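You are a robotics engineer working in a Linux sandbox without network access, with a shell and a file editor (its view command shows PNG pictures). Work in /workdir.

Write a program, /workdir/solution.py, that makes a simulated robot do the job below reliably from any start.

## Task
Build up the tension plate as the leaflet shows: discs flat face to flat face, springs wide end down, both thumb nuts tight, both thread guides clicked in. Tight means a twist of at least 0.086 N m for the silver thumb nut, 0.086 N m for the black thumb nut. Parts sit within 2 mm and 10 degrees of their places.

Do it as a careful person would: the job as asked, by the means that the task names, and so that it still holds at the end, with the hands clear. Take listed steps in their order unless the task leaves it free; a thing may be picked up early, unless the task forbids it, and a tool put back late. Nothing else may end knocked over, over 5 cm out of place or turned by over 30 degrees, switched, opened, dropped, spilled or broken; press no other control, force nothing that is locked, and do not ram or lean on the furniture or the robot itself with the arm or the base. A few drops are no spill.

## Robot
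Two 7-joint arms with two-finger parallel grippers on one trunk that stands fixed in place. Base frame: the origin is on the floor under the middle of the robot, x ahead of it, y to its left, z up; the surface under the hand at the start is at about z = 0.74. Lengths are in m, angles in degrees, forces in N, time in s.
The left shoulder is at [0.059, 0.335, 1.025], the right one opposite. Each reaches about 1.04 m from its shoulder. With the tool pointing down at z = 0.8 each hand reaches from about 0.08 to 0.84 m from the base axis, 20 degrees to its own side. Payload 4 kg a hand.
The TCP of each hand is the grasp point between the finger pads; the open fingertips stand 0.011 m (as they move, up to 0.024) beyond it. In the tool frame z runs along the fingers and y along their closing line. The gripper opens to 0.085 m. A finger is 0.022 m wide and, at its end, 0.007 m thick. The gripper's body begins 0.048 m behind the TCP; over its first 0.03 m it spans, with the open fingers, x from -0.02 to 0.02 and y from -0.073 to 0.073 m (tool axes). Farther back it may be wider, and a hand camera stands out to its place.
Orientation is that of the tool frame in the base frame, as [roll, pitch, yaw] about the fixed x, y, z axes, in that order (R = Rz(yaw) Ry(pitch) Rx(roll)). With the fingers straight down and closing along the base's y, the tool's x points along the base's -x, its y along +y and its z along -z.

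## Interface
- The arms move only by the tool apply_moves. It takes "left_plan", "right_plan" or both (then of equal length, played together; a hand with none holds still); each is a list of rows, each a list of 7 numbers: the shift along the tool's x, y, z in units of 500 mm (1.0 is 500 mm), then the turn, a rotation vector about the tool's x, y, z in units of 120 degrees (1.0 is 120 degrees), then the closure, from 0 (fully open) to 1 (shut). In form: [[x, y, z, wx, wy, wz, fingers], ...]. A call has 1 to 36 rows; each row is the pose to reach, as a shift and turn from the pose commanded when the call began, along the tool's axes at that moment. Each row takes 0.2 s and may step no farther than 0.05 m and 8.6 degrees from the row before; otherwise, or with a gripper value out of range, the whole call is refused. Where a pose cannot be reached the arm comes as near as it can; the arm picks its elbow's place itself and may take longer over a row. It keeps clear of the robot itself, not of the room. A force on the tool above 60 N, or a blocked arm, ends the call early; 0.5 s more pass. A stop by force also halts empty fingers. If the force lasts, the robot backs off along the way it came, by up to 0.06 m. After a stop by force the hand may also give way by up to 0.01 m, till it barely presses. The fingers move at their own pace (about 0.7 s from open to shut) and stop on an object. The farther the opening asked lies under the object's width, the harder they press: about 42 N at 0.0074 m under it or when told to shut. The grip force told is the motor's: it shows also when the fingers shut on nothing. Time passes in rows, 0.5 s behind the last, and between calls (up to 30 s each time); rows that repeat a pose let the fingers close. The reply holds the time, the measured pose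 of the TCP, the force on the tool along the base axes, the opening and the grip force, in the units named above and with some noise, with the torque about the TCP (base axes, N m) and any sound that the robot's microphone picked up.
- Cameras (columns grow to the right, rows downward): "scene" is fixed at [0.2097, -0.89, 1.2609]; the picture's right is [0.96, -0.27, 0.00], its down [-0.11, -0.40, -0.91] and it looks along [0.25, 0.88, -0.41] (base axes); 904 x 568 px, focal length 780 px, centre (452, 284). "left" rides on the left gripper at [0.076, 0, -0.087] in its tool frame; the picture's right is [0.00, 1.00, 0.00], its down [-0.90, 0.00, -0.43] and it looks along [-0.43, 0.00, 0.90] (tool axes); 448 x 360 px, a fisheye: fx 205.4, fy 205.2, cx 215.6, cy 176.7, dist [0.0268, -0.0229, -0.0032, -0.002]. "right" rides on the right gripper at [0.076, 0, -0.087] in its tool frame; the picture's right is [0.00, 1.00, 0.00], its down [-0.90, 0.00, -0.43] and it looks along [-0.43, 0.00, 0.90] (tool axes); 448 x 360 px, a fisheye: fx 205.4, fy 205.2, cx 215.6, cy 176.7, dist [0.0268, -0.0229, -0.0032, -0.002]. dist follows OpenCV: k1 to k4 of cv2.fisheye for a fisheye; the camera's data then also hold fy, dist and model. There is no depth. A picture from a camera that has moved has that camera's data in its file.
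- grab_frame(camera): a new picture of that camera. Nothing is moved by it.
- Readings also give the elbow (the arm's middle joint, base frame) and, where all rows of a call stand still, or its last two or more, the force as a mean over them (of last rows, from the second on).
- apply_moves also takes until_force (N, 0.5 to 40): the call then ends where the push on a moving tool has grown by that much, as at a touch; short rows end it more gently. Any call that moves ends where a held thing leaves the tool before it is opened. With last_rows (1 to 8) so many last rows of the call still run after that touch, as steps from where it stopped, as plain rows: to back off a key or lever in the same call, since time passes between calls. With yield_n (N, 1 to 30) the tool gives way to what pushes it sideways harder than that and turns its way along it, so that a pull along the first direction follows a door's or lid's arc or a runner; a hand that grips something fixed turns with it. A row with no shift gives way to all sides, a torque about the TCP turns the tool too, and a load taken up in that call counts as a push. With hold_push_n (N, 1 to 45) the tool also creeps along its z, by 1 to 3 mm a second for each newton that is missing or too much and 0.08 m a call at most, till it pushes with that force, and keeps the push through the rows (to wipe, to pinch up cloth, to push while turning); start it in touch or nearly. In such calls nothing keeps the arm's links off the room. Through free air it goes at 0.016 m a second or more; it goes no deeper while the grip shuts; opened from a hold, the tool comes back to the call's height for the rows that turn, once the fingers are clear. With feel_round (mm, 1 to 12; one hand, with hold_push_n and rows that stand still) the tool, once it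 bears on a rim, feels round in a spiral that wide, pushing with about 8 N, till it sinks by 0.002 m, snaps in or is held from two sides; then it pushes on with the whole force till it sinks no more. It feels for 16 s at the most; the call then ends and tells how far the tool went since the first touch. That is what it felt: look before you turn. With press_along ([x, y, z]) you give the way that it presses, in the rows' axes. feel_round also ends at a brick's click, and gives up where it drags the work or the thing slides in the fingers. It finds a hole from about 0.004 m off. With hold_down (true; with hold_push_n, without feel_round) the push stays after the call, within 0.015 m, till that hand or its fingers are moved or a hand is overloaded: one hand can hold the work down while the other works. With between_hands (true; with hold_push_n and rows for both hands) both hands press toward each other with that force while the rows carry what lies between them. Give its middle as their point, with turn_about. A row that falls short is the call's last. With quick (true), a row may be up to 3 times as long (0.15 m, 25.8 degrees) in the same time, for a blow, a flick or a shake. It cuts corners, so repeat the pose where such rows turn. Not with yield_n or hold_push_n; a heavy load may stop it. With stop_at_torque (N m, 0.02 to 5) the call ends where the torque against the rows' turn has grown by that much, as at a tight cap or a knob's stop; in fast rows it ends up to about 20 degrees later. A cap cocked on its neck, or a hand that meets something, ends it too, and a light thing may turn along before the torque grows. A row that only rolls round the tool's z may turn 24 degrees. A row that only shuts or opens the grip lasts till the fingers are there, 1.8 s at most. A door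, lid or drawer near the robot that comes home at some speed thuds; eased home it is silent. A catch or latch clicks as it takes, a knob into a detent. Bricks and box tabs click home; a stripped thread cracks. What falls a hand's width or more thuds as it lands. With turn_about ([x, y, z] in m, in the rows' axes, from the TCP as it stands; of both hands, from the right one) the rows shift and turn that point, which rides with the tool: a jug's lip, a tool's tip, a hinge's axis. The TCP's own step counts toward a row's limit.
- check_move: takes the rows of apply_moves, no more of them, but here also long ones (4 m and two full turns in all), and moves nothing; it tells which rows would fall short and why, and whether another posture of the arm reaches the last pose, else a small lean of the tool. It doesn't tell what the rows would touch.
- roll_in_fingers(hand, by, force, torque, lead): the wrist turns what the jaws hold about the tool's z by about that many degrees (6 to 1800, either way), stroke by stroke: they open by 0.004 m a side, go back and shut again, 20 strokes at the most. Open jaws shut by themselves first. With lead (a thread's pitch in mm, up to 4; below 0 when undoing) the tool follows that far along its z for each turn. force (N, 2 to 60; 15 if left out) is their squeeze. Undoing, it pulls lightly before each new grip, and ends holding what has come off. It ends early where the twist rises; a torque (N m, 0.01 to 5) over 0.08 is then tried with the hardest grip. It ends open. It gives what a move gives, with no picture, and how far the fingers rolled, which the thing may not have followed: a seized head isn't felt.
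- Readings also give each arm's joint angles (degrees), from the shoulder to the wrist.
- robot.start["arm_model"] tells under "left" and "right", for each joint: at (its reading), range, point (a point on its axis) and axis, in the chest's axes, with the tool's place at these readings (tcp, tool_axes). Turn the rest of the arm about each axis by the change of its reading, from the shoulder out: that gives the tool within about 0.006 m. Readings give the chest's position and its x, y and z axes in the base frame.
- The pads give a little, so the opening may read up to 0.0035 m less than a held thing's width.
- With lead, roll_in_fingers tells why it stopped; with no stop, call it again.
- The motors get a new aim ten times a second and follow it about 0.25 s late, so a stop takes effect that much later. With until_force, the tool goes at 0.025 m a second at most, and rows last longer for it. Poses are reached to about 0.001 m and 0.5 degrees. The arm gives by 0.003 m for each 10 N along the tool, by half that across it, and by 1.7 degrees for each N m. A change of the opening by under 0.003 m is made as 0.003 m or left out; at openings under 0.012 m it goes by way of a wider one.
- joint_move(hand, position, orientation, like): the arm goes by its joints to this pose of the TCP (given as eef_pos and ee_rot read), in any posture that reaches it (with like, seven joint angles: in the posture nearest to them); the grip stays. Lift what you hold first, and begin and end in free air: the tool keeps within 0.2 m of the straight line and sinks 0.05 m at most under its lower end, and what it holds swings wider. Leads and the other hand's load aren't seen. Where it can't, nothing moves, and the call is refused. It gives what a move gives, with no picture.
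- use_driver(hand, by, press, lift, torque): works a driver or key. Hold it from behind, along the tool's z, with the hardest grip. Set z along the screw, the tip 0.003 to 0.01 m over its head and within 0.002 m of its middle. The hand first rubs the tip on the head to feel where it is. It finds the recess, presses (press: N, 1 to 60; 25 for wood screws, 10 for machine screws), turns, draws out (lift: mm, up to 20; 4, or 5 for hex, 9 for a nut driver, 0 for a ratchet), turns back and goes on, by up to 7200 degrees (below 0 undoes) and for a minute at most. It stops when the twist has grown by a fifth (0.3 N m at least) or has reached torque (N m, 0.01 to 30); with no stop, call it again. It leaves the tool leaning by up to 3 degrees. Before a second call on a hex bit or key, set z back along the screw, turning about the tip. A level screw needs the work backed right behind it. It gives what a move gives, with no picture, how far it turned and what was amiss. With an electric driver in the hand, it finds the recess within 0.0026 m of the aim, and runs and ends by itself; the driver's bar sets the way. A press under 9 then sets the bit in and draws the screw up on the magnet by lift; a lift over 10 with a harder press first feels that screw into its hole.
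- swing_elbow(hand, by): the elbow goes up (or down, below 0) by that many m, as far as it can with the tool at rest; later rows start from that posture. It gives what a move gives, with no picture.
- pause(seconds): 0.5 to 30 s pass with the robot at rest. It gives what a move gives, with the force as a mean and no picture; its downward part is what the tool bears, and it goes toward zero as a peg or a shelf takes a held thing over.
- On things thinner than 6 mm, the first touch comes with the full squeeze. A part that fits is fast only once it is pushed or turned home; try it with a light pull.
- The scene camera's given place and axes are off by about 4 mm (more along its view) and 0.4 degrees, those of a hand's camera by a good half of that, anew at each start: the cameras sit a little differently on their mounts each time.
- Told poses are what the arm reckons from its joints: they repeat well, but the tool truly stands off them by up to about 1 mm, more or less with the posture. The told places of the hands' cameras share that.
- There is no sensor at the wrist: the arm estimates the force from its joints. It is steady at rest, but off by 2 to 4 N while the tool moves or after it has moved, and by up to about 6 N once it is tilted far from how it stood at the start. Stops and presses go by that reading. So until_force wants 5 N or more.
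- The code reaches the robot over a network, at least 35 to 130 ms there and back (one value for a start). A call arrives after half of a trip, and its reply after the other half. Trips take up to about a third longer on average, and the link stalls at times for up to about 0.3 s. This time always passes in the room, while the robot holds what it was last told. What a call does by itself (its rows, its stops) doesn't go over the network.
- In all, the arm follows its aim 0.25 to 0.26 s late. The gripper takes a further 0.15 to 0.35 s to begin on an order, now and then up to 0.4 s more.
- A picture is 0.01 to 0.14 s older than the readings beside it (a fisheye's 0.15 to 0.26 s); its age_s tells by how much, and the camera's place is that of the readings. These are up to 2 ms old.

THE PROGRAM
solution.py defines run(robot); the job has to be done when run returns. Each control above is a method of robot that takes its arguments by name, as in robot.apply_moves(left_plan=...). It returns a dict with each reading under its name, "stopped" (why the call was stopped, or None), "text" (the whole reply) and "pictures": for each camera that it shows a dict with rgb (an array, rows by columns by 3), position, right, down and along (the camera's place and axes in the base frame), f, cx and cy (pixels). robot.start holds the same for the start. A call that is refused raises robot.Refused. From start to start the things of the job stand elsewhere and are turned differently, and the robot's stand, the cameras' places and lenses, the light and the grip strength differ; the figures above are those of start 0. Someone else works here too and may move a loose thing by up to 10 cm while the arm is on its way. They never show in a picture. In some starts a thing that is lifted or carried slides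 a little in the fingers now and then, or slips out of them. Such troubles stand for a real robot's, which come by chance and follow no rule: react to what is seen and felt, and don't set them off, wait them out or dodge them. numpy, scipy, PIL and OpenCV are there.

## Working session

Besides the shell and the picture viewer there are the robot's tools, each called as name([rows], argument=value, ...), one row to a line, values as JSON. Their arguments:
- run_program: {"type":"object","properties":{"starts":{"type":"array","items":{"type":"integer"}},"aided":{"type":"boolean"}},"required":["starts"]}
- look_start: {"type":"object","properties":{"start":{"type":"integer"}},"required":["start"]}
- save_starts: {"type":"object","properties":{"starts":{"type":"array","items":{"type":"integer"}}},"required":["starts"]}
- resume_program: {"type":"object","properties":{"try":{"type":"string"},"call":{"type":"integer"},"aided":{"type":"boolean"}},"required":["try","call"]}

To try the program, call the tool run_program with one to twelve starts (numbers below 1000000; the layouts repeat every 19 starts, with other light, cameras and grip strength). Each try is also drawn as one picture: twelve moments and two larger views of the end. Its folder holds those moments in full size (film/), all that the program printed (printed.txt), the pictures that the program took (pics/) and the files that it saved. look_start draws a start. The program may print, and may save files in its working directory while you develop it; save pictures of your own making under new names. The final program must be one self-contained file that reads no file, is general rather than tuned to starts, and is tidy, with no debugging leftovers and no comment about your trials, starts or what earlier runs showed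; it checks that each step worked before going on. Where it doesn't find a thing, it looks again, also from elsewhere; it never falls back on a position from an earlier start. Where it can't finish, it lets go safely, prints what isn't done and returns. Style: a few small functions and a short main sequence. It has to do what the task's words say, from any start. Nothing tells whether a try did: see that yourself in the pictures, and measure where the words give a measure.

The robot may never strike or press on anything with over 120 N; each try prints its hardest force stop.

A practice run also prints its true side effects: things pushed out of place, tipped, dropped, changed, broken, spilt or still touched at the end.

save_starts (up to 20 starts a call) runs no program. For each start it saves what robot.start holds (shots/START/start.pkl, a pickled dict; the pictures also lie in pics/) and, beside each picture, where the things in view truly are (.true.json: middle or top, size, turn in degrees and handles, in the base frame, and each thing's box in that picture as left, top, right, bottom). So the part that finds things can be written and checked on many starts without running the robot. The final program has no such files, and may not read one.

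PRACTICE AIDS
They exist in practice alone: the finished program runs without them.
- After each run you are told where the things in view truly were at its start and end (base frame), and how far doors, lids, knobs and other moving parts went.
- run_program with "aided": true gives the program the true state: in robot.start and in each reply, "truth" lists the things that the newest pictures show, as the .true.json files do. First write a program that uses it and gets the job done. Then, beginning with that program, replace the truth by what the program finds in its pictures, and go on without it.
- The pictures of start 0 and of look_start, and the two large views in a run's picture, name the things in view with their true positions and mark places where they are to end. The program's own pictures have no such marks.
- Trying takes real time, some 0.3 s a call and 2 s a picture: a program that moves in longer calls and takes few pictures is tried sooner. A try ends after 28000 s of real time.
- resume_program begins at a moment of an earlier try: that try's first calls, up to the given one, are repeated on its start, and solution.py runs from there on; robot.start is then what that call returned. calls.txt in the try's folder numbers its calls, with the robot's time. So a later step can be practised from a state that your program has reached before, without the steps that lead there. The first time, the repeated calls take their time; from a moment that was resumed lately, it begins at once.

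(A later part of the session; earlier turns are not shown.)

run_program(starts=[3,5,9,10,11,15,17,18], aided=true)

```text
start 3: the program ran to its end; ended at 1469 s after 584 calls; force stops 0; side effects: none; picture: runs/016_start3/film.png
truly, at the start (base frame, m): white felt washer middle [0.498, 0.333, 0.762], turned 86.0 degrees; small tension disc middle [0.493, 0.277, 0.759], turned 86.0 degrees; small tension disc middle [0.489, 0.222, 0.762], turned 86.0 degrees; small spring seat middle [0.485, 0.166, 0.762], turned 86.0 degrees; small beehive spring middle [0.343, 0.018, 0.747], turned -120.0 degrees; blue spacer barrel middle [0.373, -0.351, 0.745], turned -174.0 degrees; red felt washer middle [0.445, -0.216, 0.762], turned 90.0 degrees; large tension disc middle [0.445, -0.272, 0.759], turned 90.0 degrees; large tension disc middle [0.445, -0.328, 0.762], turned 90.0 degrees; large spring seat middle [0.445, -0.384, 0.762], turned 90.0 degrees; large beehive spring middle [0.667, -0.395, 0.749], turned -59.0 degrees; silver thumb nut middle [0.444, 0.054, 0.748], turned 157.0 degrees; thread guide middle [0.496, 0.025, 0.755], turned -91.0 degrees; black thumb nut middle [0.577, -0.255, 0.748], turned -160.0 degrees; thread guide middle [0.605, -0.471, 0.747], turned -177.0 degrees; peg board middle [0.475, -0.3, 0.752], turned -90.0 degrees
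truly, at the end (base frame, m): small tension disc middle [0.53, -0.016, 0.778], turned 90.0 degrees; small tension disc middle [0.53, -0.017, 0.783], turned 89.0 degrees; small spring seat middle [0.53, -0.017, 0.785], turned 89.0 degrees; small beehive spring middle [0.53, -0.017, 0.794], turned -113.0 degrees; blue spacer barrel middle [0.53, -0.083, 0.779], turned -172.0 degrees; large tension disc middle [0.531, -0.083, 0.788], turned 90.0 degrees; large tension disc middle [0.53, -0.083, 0.793], turned 93.0 degrees; large spring seat middle [0.53, -0.083, 0.795], turned 91.0 degrees; large beehive spring middle [0.53, -0.082, 0.806], turned -113.0 degrees; silver thumb nut middle [0.53, -0.017, 0.809], turned 123.0 degrees; thread guide middle [0.53, 0.032, 0.779], turned 58.0 degrees; black thumb nut middle [0.53, -0.083, 0.823], turned -45.0 degrees; thread guide middle [0.53, -0.132, 0.779], turned -106.0 degrees; peg board middle [0.475, -0.3, 0.752], turned -90.0 degrees; peg board middle [0.521, 0.247, 0.752], turned -94.0 degrees

start 5: the program ran to its end; ended at 1621 s after 726 calls; force stops 0; side effects: none; picture: runs/016_start5/film.png
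truly, at the start (base frame, m): white felt washer middle [0.354, 0.446, 0.762], turned 92.0 degrees; small tension disc middle [0.355, 0.39, 0.759], turned 92.0 degrees; small tension disc middle [0.357, 0.334, 0.762], turned 92.0 degrees; small spring seat middle [0.358, 0.278, 0.762], turned 92.0 degrees; small beehive spring middle [0.249, 0.424, 0.747], turned -113.0 degrees; blue spacer barrel middle [0.388, 0.071, 0.753], turned -24.0 degrees; red felt washer middle [0.355, -0.032, 0.762], turned 62.0 degrees; large tension disc middle [0.329, -0.082, 0.759], turned 62.0 degrees; large tension disc middle [0.302, -0.131, 0.762], turned 62.0 degrees; large spring seat middle [0.276, -0.18, 0.762], turned 62.0 degrees; large beehive spring middle [0.337, 0.077, 0.749], turned 131.0 degrees; silver thumb nut middle [0.288, 0.375, 0.748], turned -167.0 degrees; thread guide middle [0.33, 0.208, 0.747], turned 116.0 degrees; black thumb nut middle [0.41, -0.138, 0.752], turned -95.0 degrees; thread guide middle [0.444, -0.299, 0.747], turned -46.0 degrees; leaflet middle [0.557, 0.11, 0.887], turned -91.0 degrees
truly, at the end (base frame, m): small tension disc middle [0.43, 0.133, 0.778], turned 90.0 degrees; small tension disc middle [0.43, 0.133, 0.783], turned 90.0 degrees; small spring seat middle [0.43, 0.133, 0.785], turned 90.0 degrees; small beehive spring middle [0.43, 0.133, 0.794], turned -131.0 degrees; blue spacer barrel middle [0.43, 0.067, 0.779], turned 66.0 degrees; large tension disc middle [0.429, 0.067, 0.788], turned 59.0 degrees; large tension disc middle [0.43, 0.066, 0.793], turned 60.0 degrees; large spring seat middle [0.43, 0.067, 0.795], turned 68.0 degrees; large beehive spring middle [0.43, 0.066, 0.806], turned 130.0 degrees; silver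 thumb nut middle [0.43, 0.133, 0.809], turned 170.0 degrees; thread guide middle [0.43, 0.182, 0.779], turned 102.0 degrees; black thumb nut middle [0.43, 0.067, 0.823], turned -77.0 degrees; thread guide middle [0.43, 0.018, 0.779], turned -104.0 degrees; peg board middle [0.386, 0.363, 0.752], turned -88.0 degrees; peg board middle [0.342, -0.12, 0.752], turned -118.0 degrees; leaflet middle [0.557, 0.11, 0.887], turned -91.0 degrees

start 9: the program ran to its end; ended at 1534 s after 632 calls; force stops 0; side effects: none; picture: runs/016_start9/film.png
truly, at the start (base frame, m): white felt washer middle [0.543, 0.307, 0.762], turned 89.0 degrees; small tension disc middle [0.541, 0.251, 0.759], turned 89.0 degrees; small tension disc middle [0.54, 0.195, 0.762], turned 89.0 degrees; small spring seat middle [0.538, 0.139, 0.762], turned 89.0 degrees; small beehive spring middle [0.443, 0.207, 0.747], turned -105.0 degrees; blue spacer barrel middle [0.483, -0.169, 0.745], turned -38.0 degrees; red felt washer middle [0.52, -0.227, 0.762], turned 89.0 degrees; large tension disc middle [0.519, -0.283, 0.759], turned 89.0 degrees; large tension disc middle [0.518, -0.339, 0.762], turned 89.0 degrees; large spring seat middle [0.517, -0.395, 0.762], turned 89.0 degrees; large beehive spring middle [0.421, -0.2, 0.749], turned 1.0 degrees; silver thumb nut middle [0.64, -0.101, 0.748], turned 39.0 degrees; thread guide middle [0.542, -0.086, 0.755], turned -82.0 degrees; black thumb nut middle [0.454, -0.439, 0.748], turned -114.0 degrees; thread guide middle [0.443, -0.081, 0.747], turned 20.0 degrees; peg board middle [0.571, 0.222, 0.752], turned -91.0 degrees
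truly, at the end (base frame, m): small tension disc middle [0.58, -0.017, 0.778], turned 84.0 degrees; small tension disc middle [0.58, -0.017, 0.783], turned 84.0 degrees; small spring seat middle [0.581, -0.017, 0.785], turned 84.0 degrees; small beehive spring middle [0.58, -0.017, 0.794], turned -115.0 degrees; blue spacer barrel middle [0.58, -0.083, 0.779], turned -38.0 degrees; large tension disc middle [0.58, -0.083, 0.788], turned 90.0 degrees; large tension disc middle [0.58, -0.083, 0.793], turned 90.0 degrees; large spring seat middle [0.58, -0.083, 0.795], turned 90.0 degrees; large beehive spring middle [0.58, -0.083, 0.806], turned 0.0 degrees; silver thumb nut middle [0.58, -0.017, 0.809], turned -88.0 degrees; thread guide middle [0.58, -0.132, 0.779], turned 171.0 degrees; black thumb nut middle [0.58, -0.083, 0.823], turned -31.0 degrees; thread guide middle [0.58, 0.032, 0.779], turned 162.0 degrees; peg board middle [0.548, -0.312, 0.752], turned -91.0 degrees; peg board middle [0.57, 0.222, 0.752], turned -91.0 degrees

start 10: the program ran to its end; ended at 1534 s after 620 calls; force stops 0; side effects: none; picture: runs/016_start10/film.png
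truly, at the start (base frame, m): white felt washer middle [0.437, 0.316, 0.762], turned 80.0 degrees; small tension disc middle [0.427, 0.261, 0.759], turned 80.0 degrees; small tension disc middle [0.418, 0.206, 0.762], turned 80.0 degrees; small spring seat middle [0.408, 0.151, 0.762], turned 80.0 degrees; small beehive spring middle [0.348, 0.27, 0.747], turned -109.0 degrees; blue spacer barrel middle [0.609, -0.256, 0.745], turned 141.0 degrees; red felt washer middle [0.395, -0.166, 0.762], turned 90.0 degrees; large tension disc middle [0.395, -0.222, 0.759], turned 90.0 degrees; large tension disc middle [0.395, -0.278, 0.762], turned 90.0 degrees; large spring seat middle [0.395, -0.334, 0.762], turned 90.0 degrees; large beehive spring middle [0.338, -0.296, 0.749], turned 155.0 degrees; silver thumb nut middle [0.288, 0.112, 0.748], turned -6.0 degrees; thread guide middle [0.441, 0.141, 0.756], turned 92.0 degrees; black thumb nut middle [0.493, -0.169, 0.751], turned -38.0 degrees; thread guide middle [0.297, -0.204, 0.747], turned 156.0 degrees; leaflet middle [0.613, 0.012, 0.887], turned -92.0 degrees
truly, at the end (base frame, m): small tension disc middle [0.48, 0.033, 0.778], turned 82.0 degrees; small tension disc middle [0.48, 0.033, 0.783], turned 83.0 degrees; small spring seat middle [0.48, 0.033, 0.785], turned 72.0 degrees; small beehive spring middle [0.481, 0.033, 0.794], turned -111.0 degrees; blue spacer barrel middle [0.48, -0.033, 0.779], turned -37.0 degrees; large tension disc middle [0.48, -0.033, 0.788], turned 93.0 degrees; large tension disc middle [0.48, -0.033, 0.793], turned 89.0 degrees; large spring seat middle [0.48, -0.033, 0.795], turned 90.0 degrees; large beehive spring middle [0.48, -0.033, 0.806], turned 159.0 degrees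; silver thumb nut middle [0.48, 0.033, 0.809], turned -40.0 degrees; thread guide middle [0.48, -0.082, 0.779], turned -111.0 degrees; black thumb nut middle [0.48, -0.033, 0.823], turned -42.0 degrees; thread guide middle [0.48, 0.082, 0.779], turned 127.0 degrees; peg board middle [0.425, -0.25, 0.752], turned -90.0 degrees; peg board middle [0.452, 0.228, 0.752], turned -100.0 degrees

start 11: the program ran to its end; ended at 1610 s after 660 calls; force stops 0; side effects: none; picture: runs/016_start11/film.png
truly, at the start (base frame, m): white felt washer middle [0.395, 0.284, 0.762], turned 90.0 degrees; small tension disc middle [0.395, 0.228, 0.759], turned 90.0 degrees; small tension disc middle [0.395, 0.172, 0.762], turned 90.0 degrees; small spring seat middle [0.395, 0.116, 0.762], turned 90.0 degrees; small beehive spring middle [0.596, 0.245, 0.747], turned -59.0 degrees; blue spacer barrel middle [0.295, -0.367, 0.745], turned -144.0 degrees; red felt washer middle [0.373, -0.197, 0.762], turned 99.0 degrees; large tension disc middle [0.382, -0.253, 0.759], turned 99.0 degrees; large tension disc middle [0.391, -0.308, 0.762], turned 99.0 degrees; large spring seat middle [0.4, -0.363, 0.762], turned 99.0 degrees; large beehive spring middle [0.329, -0.022, 0.749], turned 8.0 degrees; silver thumb nut middle [0.297, 0.169, 0.748], turned -49.0 degrees; thread guide middle [0.562, -0.051, 0.746], turned -51.0 degrees; black thumb nut middle [0.382, -0.039, 0.748], turned 162.0 degrees; thread guide middle [0.63, -0.3, 0.747], turned 159.0 degrees; leaflet middle [0.634, -0.05, 0.887], turned -90.0 degrees
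truly, at the end (base frame, m): small tension disc middle [0.48, -0.017, 0.778], turned 90.0 degrees; small tension disc middle [0.48, -0.017, 0.783], turned 90.0 degrees; small spring seat middle [0.48, -0.017, 0.785], turned 90.0 degrees; small beehive spring middle [0.48, -0.016, 0.794], turned -24.0 degrees; blue spacer barrel middle [0.48, -0.083, 0.779], turned -148.0 degrees; large tension disc middle [0.48, -0.083, 0.788], turned 91.0 degrees; large tension disc middle [0.48, -0.083, 0.793], turned 91.0 degrees; large spring seat middle [0.48, -0.083, 0.795], turned 104.0 degrees; large beehive spring middle [0.48, -0.083, 0.806], turned 111.0 degrees; silver thumb nut middle [0.48, -0.017, 0.809], turned -88.0 degrees; thread guide middle [0.48, -0.132, 0.779], turned 151.0 degrees; black thumb nut middle [0.48, -0.083, 0.823], turned -119.0 degrees; thread guide middle [0.48, 0.032, 0.779], turned 88.0 degrees; peg board middle [0.416, -0.276, 0.752], turned -81.0 degrees; peg board middle [0.424, 0.2, 0.752], turned -90.0 degrees

start 15: the program ran to its end; ended at 1499 s after 763 calls; force stops 0; side effects: none; picture: runs/016_start15/film.png
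truly, at the start (base frame, m): white felt washer middle [0.448, 0.222, 0.762], turned 88.0 degrees; small tension disc middle [0.447, 0.166, 0.759], turned 88.0 degrees; small tension disc middle [0.445, 0.11, 0.762], turned 88.0 degrees; small spring seat middle [0.443, 0.054, 0.762], turned 88.0 degrees; small beehive spring middle [0.354, -0.044, 0.747], turned 122.0 degrees; blue spacer barrel middle [0.431, -0.108, 0.745], turned -143.0 degrees; red felt washer middle [0.46, -0.248, 0.762], turned 95.0 degrees; large tension disc middle [0.464, -0.304, 0.759], turned 95.0 degrees; large tension disc middle [0.469, -0.36, 0.762], turned 95.0 degrees; large spring seat middle [0.473, -0.416, 0.762], turned 95.0 degrees; silver thumb nut middle [0.573, -0.04, 0.756], turned 172.0 degrees; thread guide middle [0.559, 0.295, 0.747], turned -92.0 degrees; black thumb nut middle [0.596, -0.488, 0.748], turned 91.0 degrees; thread guide middle [0.407, -0.48, 0.747], turned -23.0 degrees; peg board middle [0.476, 0.137, 0.752], turned -92.0 degrees; leaflet middle [0.669, -0.045, 0.887], turned -92.0 degrees
truly, at the end (base frame, m): small tension disc middle [0.53, -0.067, 0.778], turned 94.0 degrees; small tension disc middle [0.53, -0.066, 0.783], turned 16.0 degrees; small spring seat middle [0.53, -0.066, 0.785], turned 87.0 degrees; small beehive spring middle [0.354, -0.044, 0.747], turned 122.0 degrees; blue spacer barrel middle [0.53, -0.132, 0.779], turned -143.0 degrees; large tension disc middle [0.53, -0.133, 0.788], turned 90.0 degrees; large tension disc middle [0.53, -0.133, 0.793], turned 87.0 degrees; large spring seat middle [0.53, -0.132, 0.794], turned 96.0 degrees; large beehive spring middle [0.566, -0.162, 0.757], turned 1.0 degrees; silver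 thumb nut middle [0.573, -0.04, 0.756], turned 172.0 degrees; thread guide middle [0.53, -0.182, 0.779], turned -131.0 degrees; black thumb nut middle [0.596, -0.488, 0.748], turned 91.0 degrees; thread guide middle [0.53, -0.018, 0.779], turned 149.0 degrees; peg board middle [0.496, -0.33, 0.752], turned -85.0 degrees; peg board middle [0.475, 0.137, 0.752], turned -92.0 degrees
Stopped, because there is no room to take the small beehive spring. Not done: small beehive spring at the pre-tension post; large beehive spring at the main post

start 17: the program ran to its end; ended at 682 s after 381 calls; force stops 0; side effects: none; picture: runs/016_start17/film.png
truly, at the start (base frame, m): white felt washer middle [0.448, 0.373, 0.762], turned 97.0 degrees; small tension disc middle [0.455, 0.318, 0.759], turned 97.0 degrees; small tension disc middle [0.461, 0.262, 0.762], turned 97.0 degrees; small spring seat middle [0.468, 0.207, 0.762], turned 97.0 degrees; small beehive spring middle [0.624, 0.245, 0.747], turned -161.0 degrees; blue spacer barrel middle [0.531, -0.218, 0.745], turned 4.0 degrees; red felt washer middle [0.363, -0.093, 0.762], turned 94.0 degrees; large tension disc middle [0.367, -0.149, 0.759], turned 94.0 degrees; large tension disc middle [0.371, -0.205, 0.762], turned 94.0 degrees; large spring seat middle [0.375, -0.26, 0.762], turned 94.0 degrees; large beehive spring middle [0.578, 0.131, 0.749], turned 123.0 degrees; silver thumb nut middle [0.472, 0.072, 0.75], turned 88.0 degrees; thread guide middle [0.502, 0.144, 0.747], turned 52.0 degrees; black thumb nut middle [0.532, -0.296, 0.748], turned -71.0 degrees; thread guide middle [0.543, -0.138, 0.747], turned 60.0 degrees; leaflet middle [0.684, 0.0, 0.887], turned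 -90.0 degrees
truly, at the end (base frame, m): white felt washer middle [0.448, 0.373, 0.762], turned 97.0 degrees; small tension disc middle [0.455, 0.318, 0.759], turned 97.0 degrees; small tension disc middle [0.461, 0.262, 0.762], turned 97.0 degrees; small spring seat middle [0.468, 0.207, 0.762], turned 97.0 degrees; small beehive spring middle [0.624, 0.245, 0.747], turned -161.0 degrees; blue spacer barrel middle [0.531, -0.033, 0.779], turned 24.0 degrees; red felt washer middle [0.363, -0.093, 0.762], turned 94.0 degrees; large tension disc middle [0.367, -0.149, 0.759], turned 94.0 degrees; large tension disc middle [0.371, -0.205, 0.762], turned 94.0 degrees; large spring seat middle [0.375, -0.26, 0.762], turned 94.0 degrees; large beehive spring middle [0.578, 0.131, 0.749], turned 123.0 degrees; silver thumb nut middle [0.472, 0.072, 0.75], turned 88.0 degrees; thread guide middle [0.43, -0.001, 0.753], turned -27.0 degrees; black thumb nut middle [0.481, -0.34, 0.748], turned -71.0 degrees; thread guide middle [0.543, -0.138, 0.747], turned 60.0 degrees; peg board middle [0.488, 0.294, 0.752], turned -83.0 degrees
Stopped, because the thread guide could not be stood up. Not done: thread guide at the right hole; thread guide at the left hole

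start 18: the program ran to its end; ended at 1186 s after 636 calls; force stops 0; side effects: none; picture: runs/016_start18/film.png
truly, at the start (base frame, m): white felt washer middle [0.374, 0.306, 0.762], turned 80.0 degrees; small tension disc middle [0.365, 0.251, 0.759], turned 80.0 degrees; small tension disc middle [0.356, 0.196, 0.762], turned 80.0 degrees; small spring seat middle [0.346, 0.141, 0.762], turned 80.0 degrees; small beehive spring middle [0.366, 0.073, 0.747], turned 36.0 degrees; blue spacer barrel middle [0.304, -0.275, 0.745], turned -161.0 degrees; red felt washer middle [0.416, -0.247, 0.762], turned 79.0 degrees; large tension disc middle [0.406, -0.302, 0.759], turned 79.0 degrees; large tension disc middle [0.395, -0.357, 0.762], turned 79.0 degrees; large spring seat middle [0.384, -0.412, 0.762], turned 79.0 degrees; large beehive spring middle [0.308, -0.002, 0.749], turned -85.0 degrees; silver thumb nut middle [0.244, 0.049, 0.748], turned 65.0 degrees; thread guide middle [0.597, 0.217, 0.747], turned -131.0 degrees; black thumb nut middle [0.483, -0.01, 0.752], turned -100.0 degrees; thread guide middle [0.347, -0.081, 0.747], turned -27.0 degrees; leaflet middle [0.584, -0.05, 0.887], turned -90.0 degrees
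truly, at the end (base frame, m): white felt washer middle [0.374, 0.306, 0.762], turned 80.0 degrees; small tension disc middle [0.365, 0.251, 0.759], turned 80.0 degrees; small tension disc middle [0.356, 0.196, 0.762], turned 80.0 degrees; small spring seat middle [0.346, 0.141, 0.762], turned 80.0 degrees; small beehive spring middle [0.366, 0.073, 0.747], turned 36.0 degrees; blue spacer barrel middle [0.43, -0.083, 0.779], turned -158.0 degrees; red felt washer middle [0.416, -0.247, 0.762], turned 79.0 degrees; large tension disc middle [0.406, -0.302, 0.759], turned 79.0 degrees; large tension disc middle [0.395, -0.357, 0.762], turned 79.0 degrees; large spring seat middle [0.384, -0.412, 0.762], turned 79.0 degrees; large beehive spring middle [0.308, -0.002, 0.749], turned -85.0 degrees; silver thumb nut middle [0.244, 0.049, 0.748], turned 65.0 degrees; thread guide middle [0.43, 0.032, 0.78], turned 118.0 degrees; black thumb nut middle [0.483, -0.01, 0.752], turned -100.0 degrees; thread guide middle [0.43, -0.132, 0.779], turned -91.0 degrees; peg board middle [0.43, -0.335, 0.752], turned -101.0 degrees
Stopped, because the thread guide was not found. Not done: thread guide at the left hole; white felt washer at the pre-tension post
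```

```bash
cd /workdir; ls; wc -l src/*; cat lg.sh; cat build.sh; cat dev_head.py
```

```text
build.sh
cache
cal1.py
cal2.py
cal6.npy
cal_1.py
dev_head.py
e.py
exp1.py
exp2.py
exp3.py
exp4.py
exp_survey.py
geo1.py
geo2.py
geo3.py
lg.sh
lib.py
mosaic.py
o1
o2
old
pics
runs
shots
solution.py
src
start0
t1.py
t10.py
t11.py
t12.py
t13.py
t14.py
t15.py
t2.py
t3.py
t3s.py
t4.py
t5.py
t6.py
t7.py
t8.py
t9.py
tab.py
tools.py
v
vis.py
   80 src/10_base.py
   77 src/20_view.py
  152 src/30_hand.py
  176 src/40_bench.py
  255 src/50_parts.py
  159 src/60_grips.py
  189 src/70_moves.py
  140 src/80_job.py
 1228 total
#!/bin/bash
# usage: lg.sh run [from-pattern] [lines]
grep -v -E '^#.*look|^stock|^calib|^peg|^plate|^leaflet' runs/$1/log.txt | awk '!/^#/ || /stopped|heard|joint/' | grep -v ' joint ' | sed -E 's/np.float64//g; s/array//g; s/; the commanded pose.*//; s/the force on the tool changed by as much as was asked/FORCE/; s/ j \[[^]]*\]//; s/([0-9]\.[0-9]{2})[0-9]{4,}/\1/g; s/ +/ /g; s/Grip\(pose=Pose\(place=//' | cut -c1-230
#!/bin/bash
# usage: build.sh [experiment file]
cd /workdir; cat src/*.py > lib.py; cat dev_head.py >> lib.py; cp lib.py solution.py; [ -n "$1" ] && cat "$1" >> solution.py; python3 -c "import solution"

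import pickle as _pk, time as _time, traceback as _tb
np.set_printoptions(precision=2, suppress=True, linewidth=200)
_LOGF = []
def LOG(*a):
    if not _LOGF: _LOGF.append(open("log.txt", "a"))
    print(*a, file=_LOGF[0], flush=True)
TRUTH = {}
LAST = []
class Spy:
    def __init__(s, r): s.r, s.start, s.Refused, s.n = r, r.start, r.Refused, 0
    def __getattr__(s, k):
        def f(**kw):
            s.n += 1; t = _time.time()
            r = getattr(s.r, k)(**kw)
            for th in r.get("truth", []) or []: TRUTH[th["name"], tuple(th["centre"])] = th
            if r.get("truth"): LAST[:] = r["truth"]
            h = kw.get("hand") or ("left" if "left_plan" in kw else "right" if "right_plan" in kw else None)
            o = {a: b for a, b in kw.items() if "plan" not in a and a not in ("hand", "position", "orientation", "like", "press_along")}
            if k == "grab_frame": LOG(f"#{s.n} look", kw["camera"])
            elif h and h + "_eef_pos" in r:
                known = ("time", "left_", "right_", "chest", "left joints", "right joints")
                extra = " | ".join(l for l in r["text"].split("\n") if not l.startswith(known))
                LOG(f"#{s.n} t={r['time']} {k[:5]} {h[0]} n={len(kw.get(h+'_plan',[]))}", o or "", r[h + "_eef_pos"], r[h + "_ee_rot"], "F", r[h + "_force"], "w", r[h + "_width"], r[h + "_grip_force"], "j", [round(a) for a in r[h + "_joint angles"]], extra)
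            else: LOG(f"#{s.n}", k, o, r["text"][:300].replace("\n", " | "))
            return r
        return f
def DUMP(name, obj): _pk.dump(obj, open(name + ".pkl", "wb"))
def RAW(views): return [(v.picture, v.tool, v.eye, v.axes) for v in views]
_KEPT = [0]
def KEEP(tag, info, views):
    _KEPT[0] += 1
    DUMP(f"k{_KEPT[0]:03d}_{tag}", dict(info=info if tag != "bench" else ([(b.origin, b.axes) for b in info[0]], (info[1].frame.origin, info[1].frame.axes)), views=RAW(views), truth=list(LAST)))
if "run" in globals():
    _run = run
    def run(robot):
        try: _run(Spy(robot))
        except Exception: LOG(_tb.format_exc()); print(_tb.format_exc()[-200:])
        import resource; LOG("END cpu", _time.process_time(), "MB", resource.getrusage(0).ru_maxrss / 1000)
```

```bash
cd /workdir; cat src/10_base.py src/20_view.py src/30_hand.py
```

```text
"""Builds up the thread tension plate in the leaflet's order, finding everything with the hand cameras.

Lengths are in mm and angles in degrees. Places are in the plate's frame: its origin is on the table under the
plate's middle, with x away from the robot, y to the left and z up.
"""
from dataclasses import dataclass, field, replace
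from functools import cache, cached_property
from itertools import islice, product

import cv2
import numpy as np
from scipy import ndimage, optimize
from scipy.spatial.transform import Rotation

UP = np.array([0.0, 0.0, 1.0])
FULL_OPEN = 85.3
SIDES = {"right": -1, "left": 1}


class Trouble(Exception):
    """A step that did not work."""


def about(axis, degrees):
    return Rotation.from_euler(axis, degrees, degrees=True).as_matrix()


def unit(v):
    return v / (np.linalg.norm(v, axis=-1, keepdims=True) + 1e-12)


def dot(a, b):
    return np.einsum("...i,...i->...", a, b)


def grid(*ranges):
    return np.stack(np.meshgrid(*ranges, indexing="ij"), -1).reshape(-1, len(ranges)).astype(float)


def blur(image, sigma):
    return cv2.GaussianBlur(image, (0, 0), sigma)


@dataclass
class Frame:
    """An origin and three axes, as the columns of a matrix."""
    origin: np.ndarray
    axes: np.ndarray

    @classmethod
    def flat(cls, x, y, yaw, z=0.0):
        return cls(np.array([x, y, z], float), about("z", yaw))

    def outer(self, points):
        return self.origin + np.asarray(points) @ self.axes.T

    def inner(self, points):
        return (np.asarray(points) - self.origin) @ self.axes


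@dataclass
class Box:
    """A block between two corners of a frame."""
    low: tuple
    high: tuple
    frame: Frame = field(default_factory=lambda: Frame.flat(0, 0, 0))

    def gap(self, points):
        """How far the points are outside; below zero inside."""
        p = self.frame.inner(points)
        over = np.maximum(self.low - p, p - self.high)
        return np.linalg.norm(np.maximum(over, 0), axis=-1) + np.minimum(over.max(-1), 0)

    def hides(self, points, eye):
        p = self.frame.inner(points)
        ray = self.frame.inner(eye) - p + 1e-9
        a, b = (np.add(self.low, 1) - p) / ray, (np.subtract(self.high, 1) - p) / ray
        return np.minimum(a, b).max(-1).clip(0) < np.maximum(a, b).min(-1).clip(None, 1)


# ---------------------------------------------------------------- pictures

OPEN_GRIPPER = np.array([[10, 360], [20, 295], [52, 238], [92, 234], [126, 196], [156, 196], [158, 238], [142, 276],
                         [152, 283], [278, 283], [288, 276], [272, 238], [272, 196], [304, 196], [338, 234],
                         [376, 238], [412, 295], [422, 360]])


def lookup(image, pixels):
    """The image's values at the pixels, interpolated; zero outside."""
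    flat = pixels.reshape(-1, 2).astype(np.float32)
    padded = np.pad(flat, ((0, -len(flat) % 1024), (0, 0))).reshape(-1, 1024, 2)
    values = cv2.remap(image, padded, None, cv2.INTER_LINEAR).reshape(-1, *image.shape[2:])
    return values[:len(flat)].reshape(pixels.shape[:-1] + image.shape[2:])


def edge_field(image):
    """Each edge as a vector at twice its normal's angle, about as long for a faint edge as for a strong one."""
    gx, gy = cv2.Sobel(image, cv2.CV_32F, 1, 0), cv2.Sobel(image, cv2.CV_32F, 0, 1)
    xx, yy, xy = dot(gx, gx), dot(gy, gy), dot(gx, gy)
    strength = np.sqrt(xx + yy) + 1e-6
    noise = np.median(strength[strength > 1e-3])
    return np.dstack([xx - yy, 2 * xy]) / (strength * (np.sqrt(blur(xx + yy, 3)) + 2 * noise))[..., None]


@cache
def free_pixels(shape, cx, cy, radius):
    """One where a hand camera sees past its open gripper, zero elsewhere."""
    rows, columns = np.indices(shape)
    return cv2.fillPoly(np.float32(np.hypot(columns - cx, rows - cy) < radius), [OPEN_GRIPPER], 0)


class View:
    """One fisheye picture with the place of its camera."""

    def __init__(self, picture, tool, mount, frame):
        self.picture, self.tool = picture, tool
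        self.free = free_pixels(picture["rgb"].shape[:2], picture["cx"], picture["cy"], picture["f"])
        self.remount(mount, frame)

    @property
    def rgb(self):
        return np.float32(self.picture["rgb"])

    def remount(self, mount, frame):
        """Corrects the camera's told place by a shift and a turn along the tool's axes."""
        told = np.array([self.picture[k] for k in ("right", "down", "along")], float).T
        self.eye = frame.inner(np.multiply(self.picture["position"], 1000) + self.tool @ mount[:3])
        self.axes = frame.axes.T @ Rotation.from_rotvec(self.tool @ mount[3:], degrees=True).as_matrix() @ told

    @cached_property
    def tone(self):
        """Log colour as lightness, redness and blueness, each against the table's."""
        log = np.log(blur(self.rgb, 0.6) + 8)
        seen = log[self.free > 0]
        low, high = np.percentile(seen.mean(1), [55, 90])
        log -= np.median(seen[(seen.mean(1) >= low) & (seen.mean(1) <= high)], 0)
        return np.dstack([log.mean(2), log[..., 0] - log[..., 1], log[..., 2] - log[..., 1]])

    @cached_property
    def edges(self):
        """The edge field at twice the picture's size, in thousandths."""
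        return np.int16(1000 * edge_field(blur(cv2.resize(self.rgb, None, fx=2, fy=2, interpolation=cv2.INTER_CUBIC), 1.0)))

    def project(self, points):
        p, q = self.picture, (points - self.eye) @ self.axes
        radius = np.hypot(q[..., 0], q[..., 1]) + 1e-12
        angle = np.arctan2(radius, q[..., 2])
        bent = np.where(angle < 1.3, angle * np.polyval([*p["dist"][::-1], 1], angle ** 2), 9) / radius
        return q[..., :2] * bent[..., None] * [p["f"], p["fy"]] + [p["cx"], p["cy"]]

    def sample(self, image, points):
        return lookup(image, self.project(points))

    def shows(self, points):
        return self.sample(self.free, points) > 0.99


# ---------------------------------------------------------------- the hands

CRUISE = 140
CAMERA = 76, 0, -87


@dataclass
class Pose:
    """Where the TCP is. The fingers point down, the camera toward the robot; they lean left, tilt away, then yaw."""
    place: np.ndarray
    yaw: float
    tilt: float = 0.0
    lean: float = 0.0

    @property
    def frame(self):
        return Frame(self.place, about("ZYX", [self.yaw, -self.tilt, self.lean]) * [-1, 1, -1])

    def apart(self, other):
        """The distance and the angle between two poses."""
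        return np.linalg.norm(other.place - self.place), np.linalg.norm([other.yaw - self.yaw, other.tilt - self.tilt, other.lean - self.lean])

    def moved(self, shift):
        return replace(self, place=self.place + shift)

    def toward(self, other, share):
        return Pose(*(a + share * (b - a) for a, b in zip(vars(self).values(), vars(other).values())))


def line(start, end, step):
    """The poses of a straight move, no more than a step or 8 degrees apart."""
    count = int(max(np.divide(start.apart(end), [step, 7.5]))) + 1
    return [start.toward(end, (k + 1) / count) for k in range(count)]


def detour(start, end):
    """The corners of a way that goes up, across well in front of the leaflet, and down."""
    def raised(pose):
        return pose.moved(UP * max(CRUISE - pose.place[2], 0))

    def drawn_back(pose):
        return Pose(np.minimum(raised(pose).place, [-20, np.inf, np.inf]), pose.yaw)
    return [raised(start), drawn_back(start), drawn_back(end), raised(end), end]


def fingertip(opening):
    """How far the fingertips stand beyond the TCP."""
    return np.sqrt(57.15 ** 2 - (opening / 2 - 5.7) ** 2) - 32.7


class Hand:
    """One arm with its gripper and camera, moved by poses in the plate's frame as this arm reckons it."""

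    def __init__(self, robot, name):
        self.robot, self.name, self.side = robot, name, SIDES[name]
        self.reply, self.opening, self.held, self.other = robot.start, FULL_OPEN, None, None
        self.mount, self.plate = np.zeros(6), Frame.flat(500, 0, 0, 740)
        self.take_up()

    def read(self, key):
        return self.reply[f"{self.name}_{key}"]

    @property
    def tool(self):
        return Frame(self.plate.inner(np.multiply(self.read("eef_pos"), 1000)),
                     self.plate.axes.T @ about("xyz", self.read("ee_rot")))

    @property
    def width(self):
        return 1000 * self.read("width")

    def take_up(self):
        """Starts over from the measured pose where the commanded one is no longer known."""
        self.aim, self.settled = self.tool, 0
        near = self.side * (135 - self.read("joint angles")[6])
        yaw, pitch, lean = Rotation.from_matrix(self.aim.axes * [-1, 1, -1]).as_euler("ZYX", degrees=True)
        self.pose = Pose(self.aim.origin, near + (yaw - near + 180) % 360 - 180, -pitch, lean)

    def call(self, control, **arguments):
        self.reply = getattr(self.robot, control)(hand=self.name, **arguments)
        self.take_up()
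        return self.reply

    def plan(self, poses):
        closure = float(np.clip(1 - self.opening / FULL_OPEN, 0, 1))
        turns = Rotation.from_matrix([self.aim.axes.T @ pose.frame.axes for pose in poses]).as_rotvec(degrees=True)
        return {f"{self.name}_plan": [[*(self.aim.inner(pose.place) / 500), *(turn / 120), closure]
                                      for pose, turn in zip(poses, turns)]}

    def play(self, poses, **options):
        """Runs the poses as one call and tells whether the last was reached."""
        self.reply = self.robot.apply_moves(**self.plan(poses), **options)
        if "left the tool" in (self.reply["stopped"] or "") or self.width < 5:
            self.held = None
        goal, tool = poses[-1].frame, self.tool
        miss, twist = tool.origin - goal.origin, Rotation.from_matrix(tool.axes @ goal.axes.T).as_rotvec(degrees=True)
        if self.reply["stopped"] or np.linalg.norm(miss) > 3 or np.linalg.norm(twist) > 1.5:
            self.take_up()
            return False
        self.settled += 1
        share = 1 / min(self.settled + 1, 6)
        self.aim = Frame(goal.origin + share * miss, Rotation.from_rotvec(share * twist, degrees=True).as_matrix() @ goal.axes)
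        self.pose = poses[-1]
        return True

    def follow(self, corners, step=40, **options):
        """Moves from corner to corner, coming to rest at each; tells whether the last was reached."""
        poses, start = [self.pose], self.pose
        for corner in corners:
            if sum(start.apart(corner)) > 0.01:
                poses += line(start, corner, step) + [corner]
            start = corner
        calls = [poses[k:k + 22] for k in range(0, len(poses), 22)]
        return all(self.play(rows + rows[-1:] * 2, **options) for rows in calls)

    def go(self, *corners, step=40):
        if not self.follow(corners, step):
            raise Trouble(f"the {self.name} hand did not get there ({self.reply['stopped'] or 'out of reach'})")

    def lower(self, pose, force=9):
        """Moves gently and tells whether it got there without meeting that force."""
        return self.follow([pose], 4, until_force=force)

    def reaches(self, corners):
        self.other.park()
        poses = [p for a, b in zip([self.pose] + corners, corners) for p in (a.toward(b, 0.34), a.toward(b, 0.67), b)]
        return "every row is in reach" in self.robot.check_move(**self.plan(poses))["text"]

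    def fingers(self, opening):
        self.opening = opening
        self.play([self.pose] * 3)

    def look(self):
        picture = self.robot.grab_frame(camera=self.name)["pictures"][self.name]
        return View(picture, about("xyz", self.read("ee_rot")), self.mount, self.plate)

    def rest_pose(self, out):
        return Pose(self.plate.inner([320, out * self.side, 1000]), 20.0 * self.side)

    def set_posture(self, out):
        """Brings the arm by its joints into its working posture, elbow up, this far out to its side."""
        frame = self.rest_pose(out).frame
        angles = Rotation.from_matrix(self.plate.axes @ frame.axes).as_euler("xyz", degrees=True)
        self.call("joint_move", position=list(self.plate.outer(frame.origin) / 1000), orientation=list(angles),
                  like=[-20, 10, -30, 105, 10, 70, 130])

    def park(self):
        if np.linalg.norm(self.pose.place - self.rest_pose(400).place) > 5:
            self.follow(detour(self.pose, self.rest_pose(400)))
            self.set_posture(400)
```

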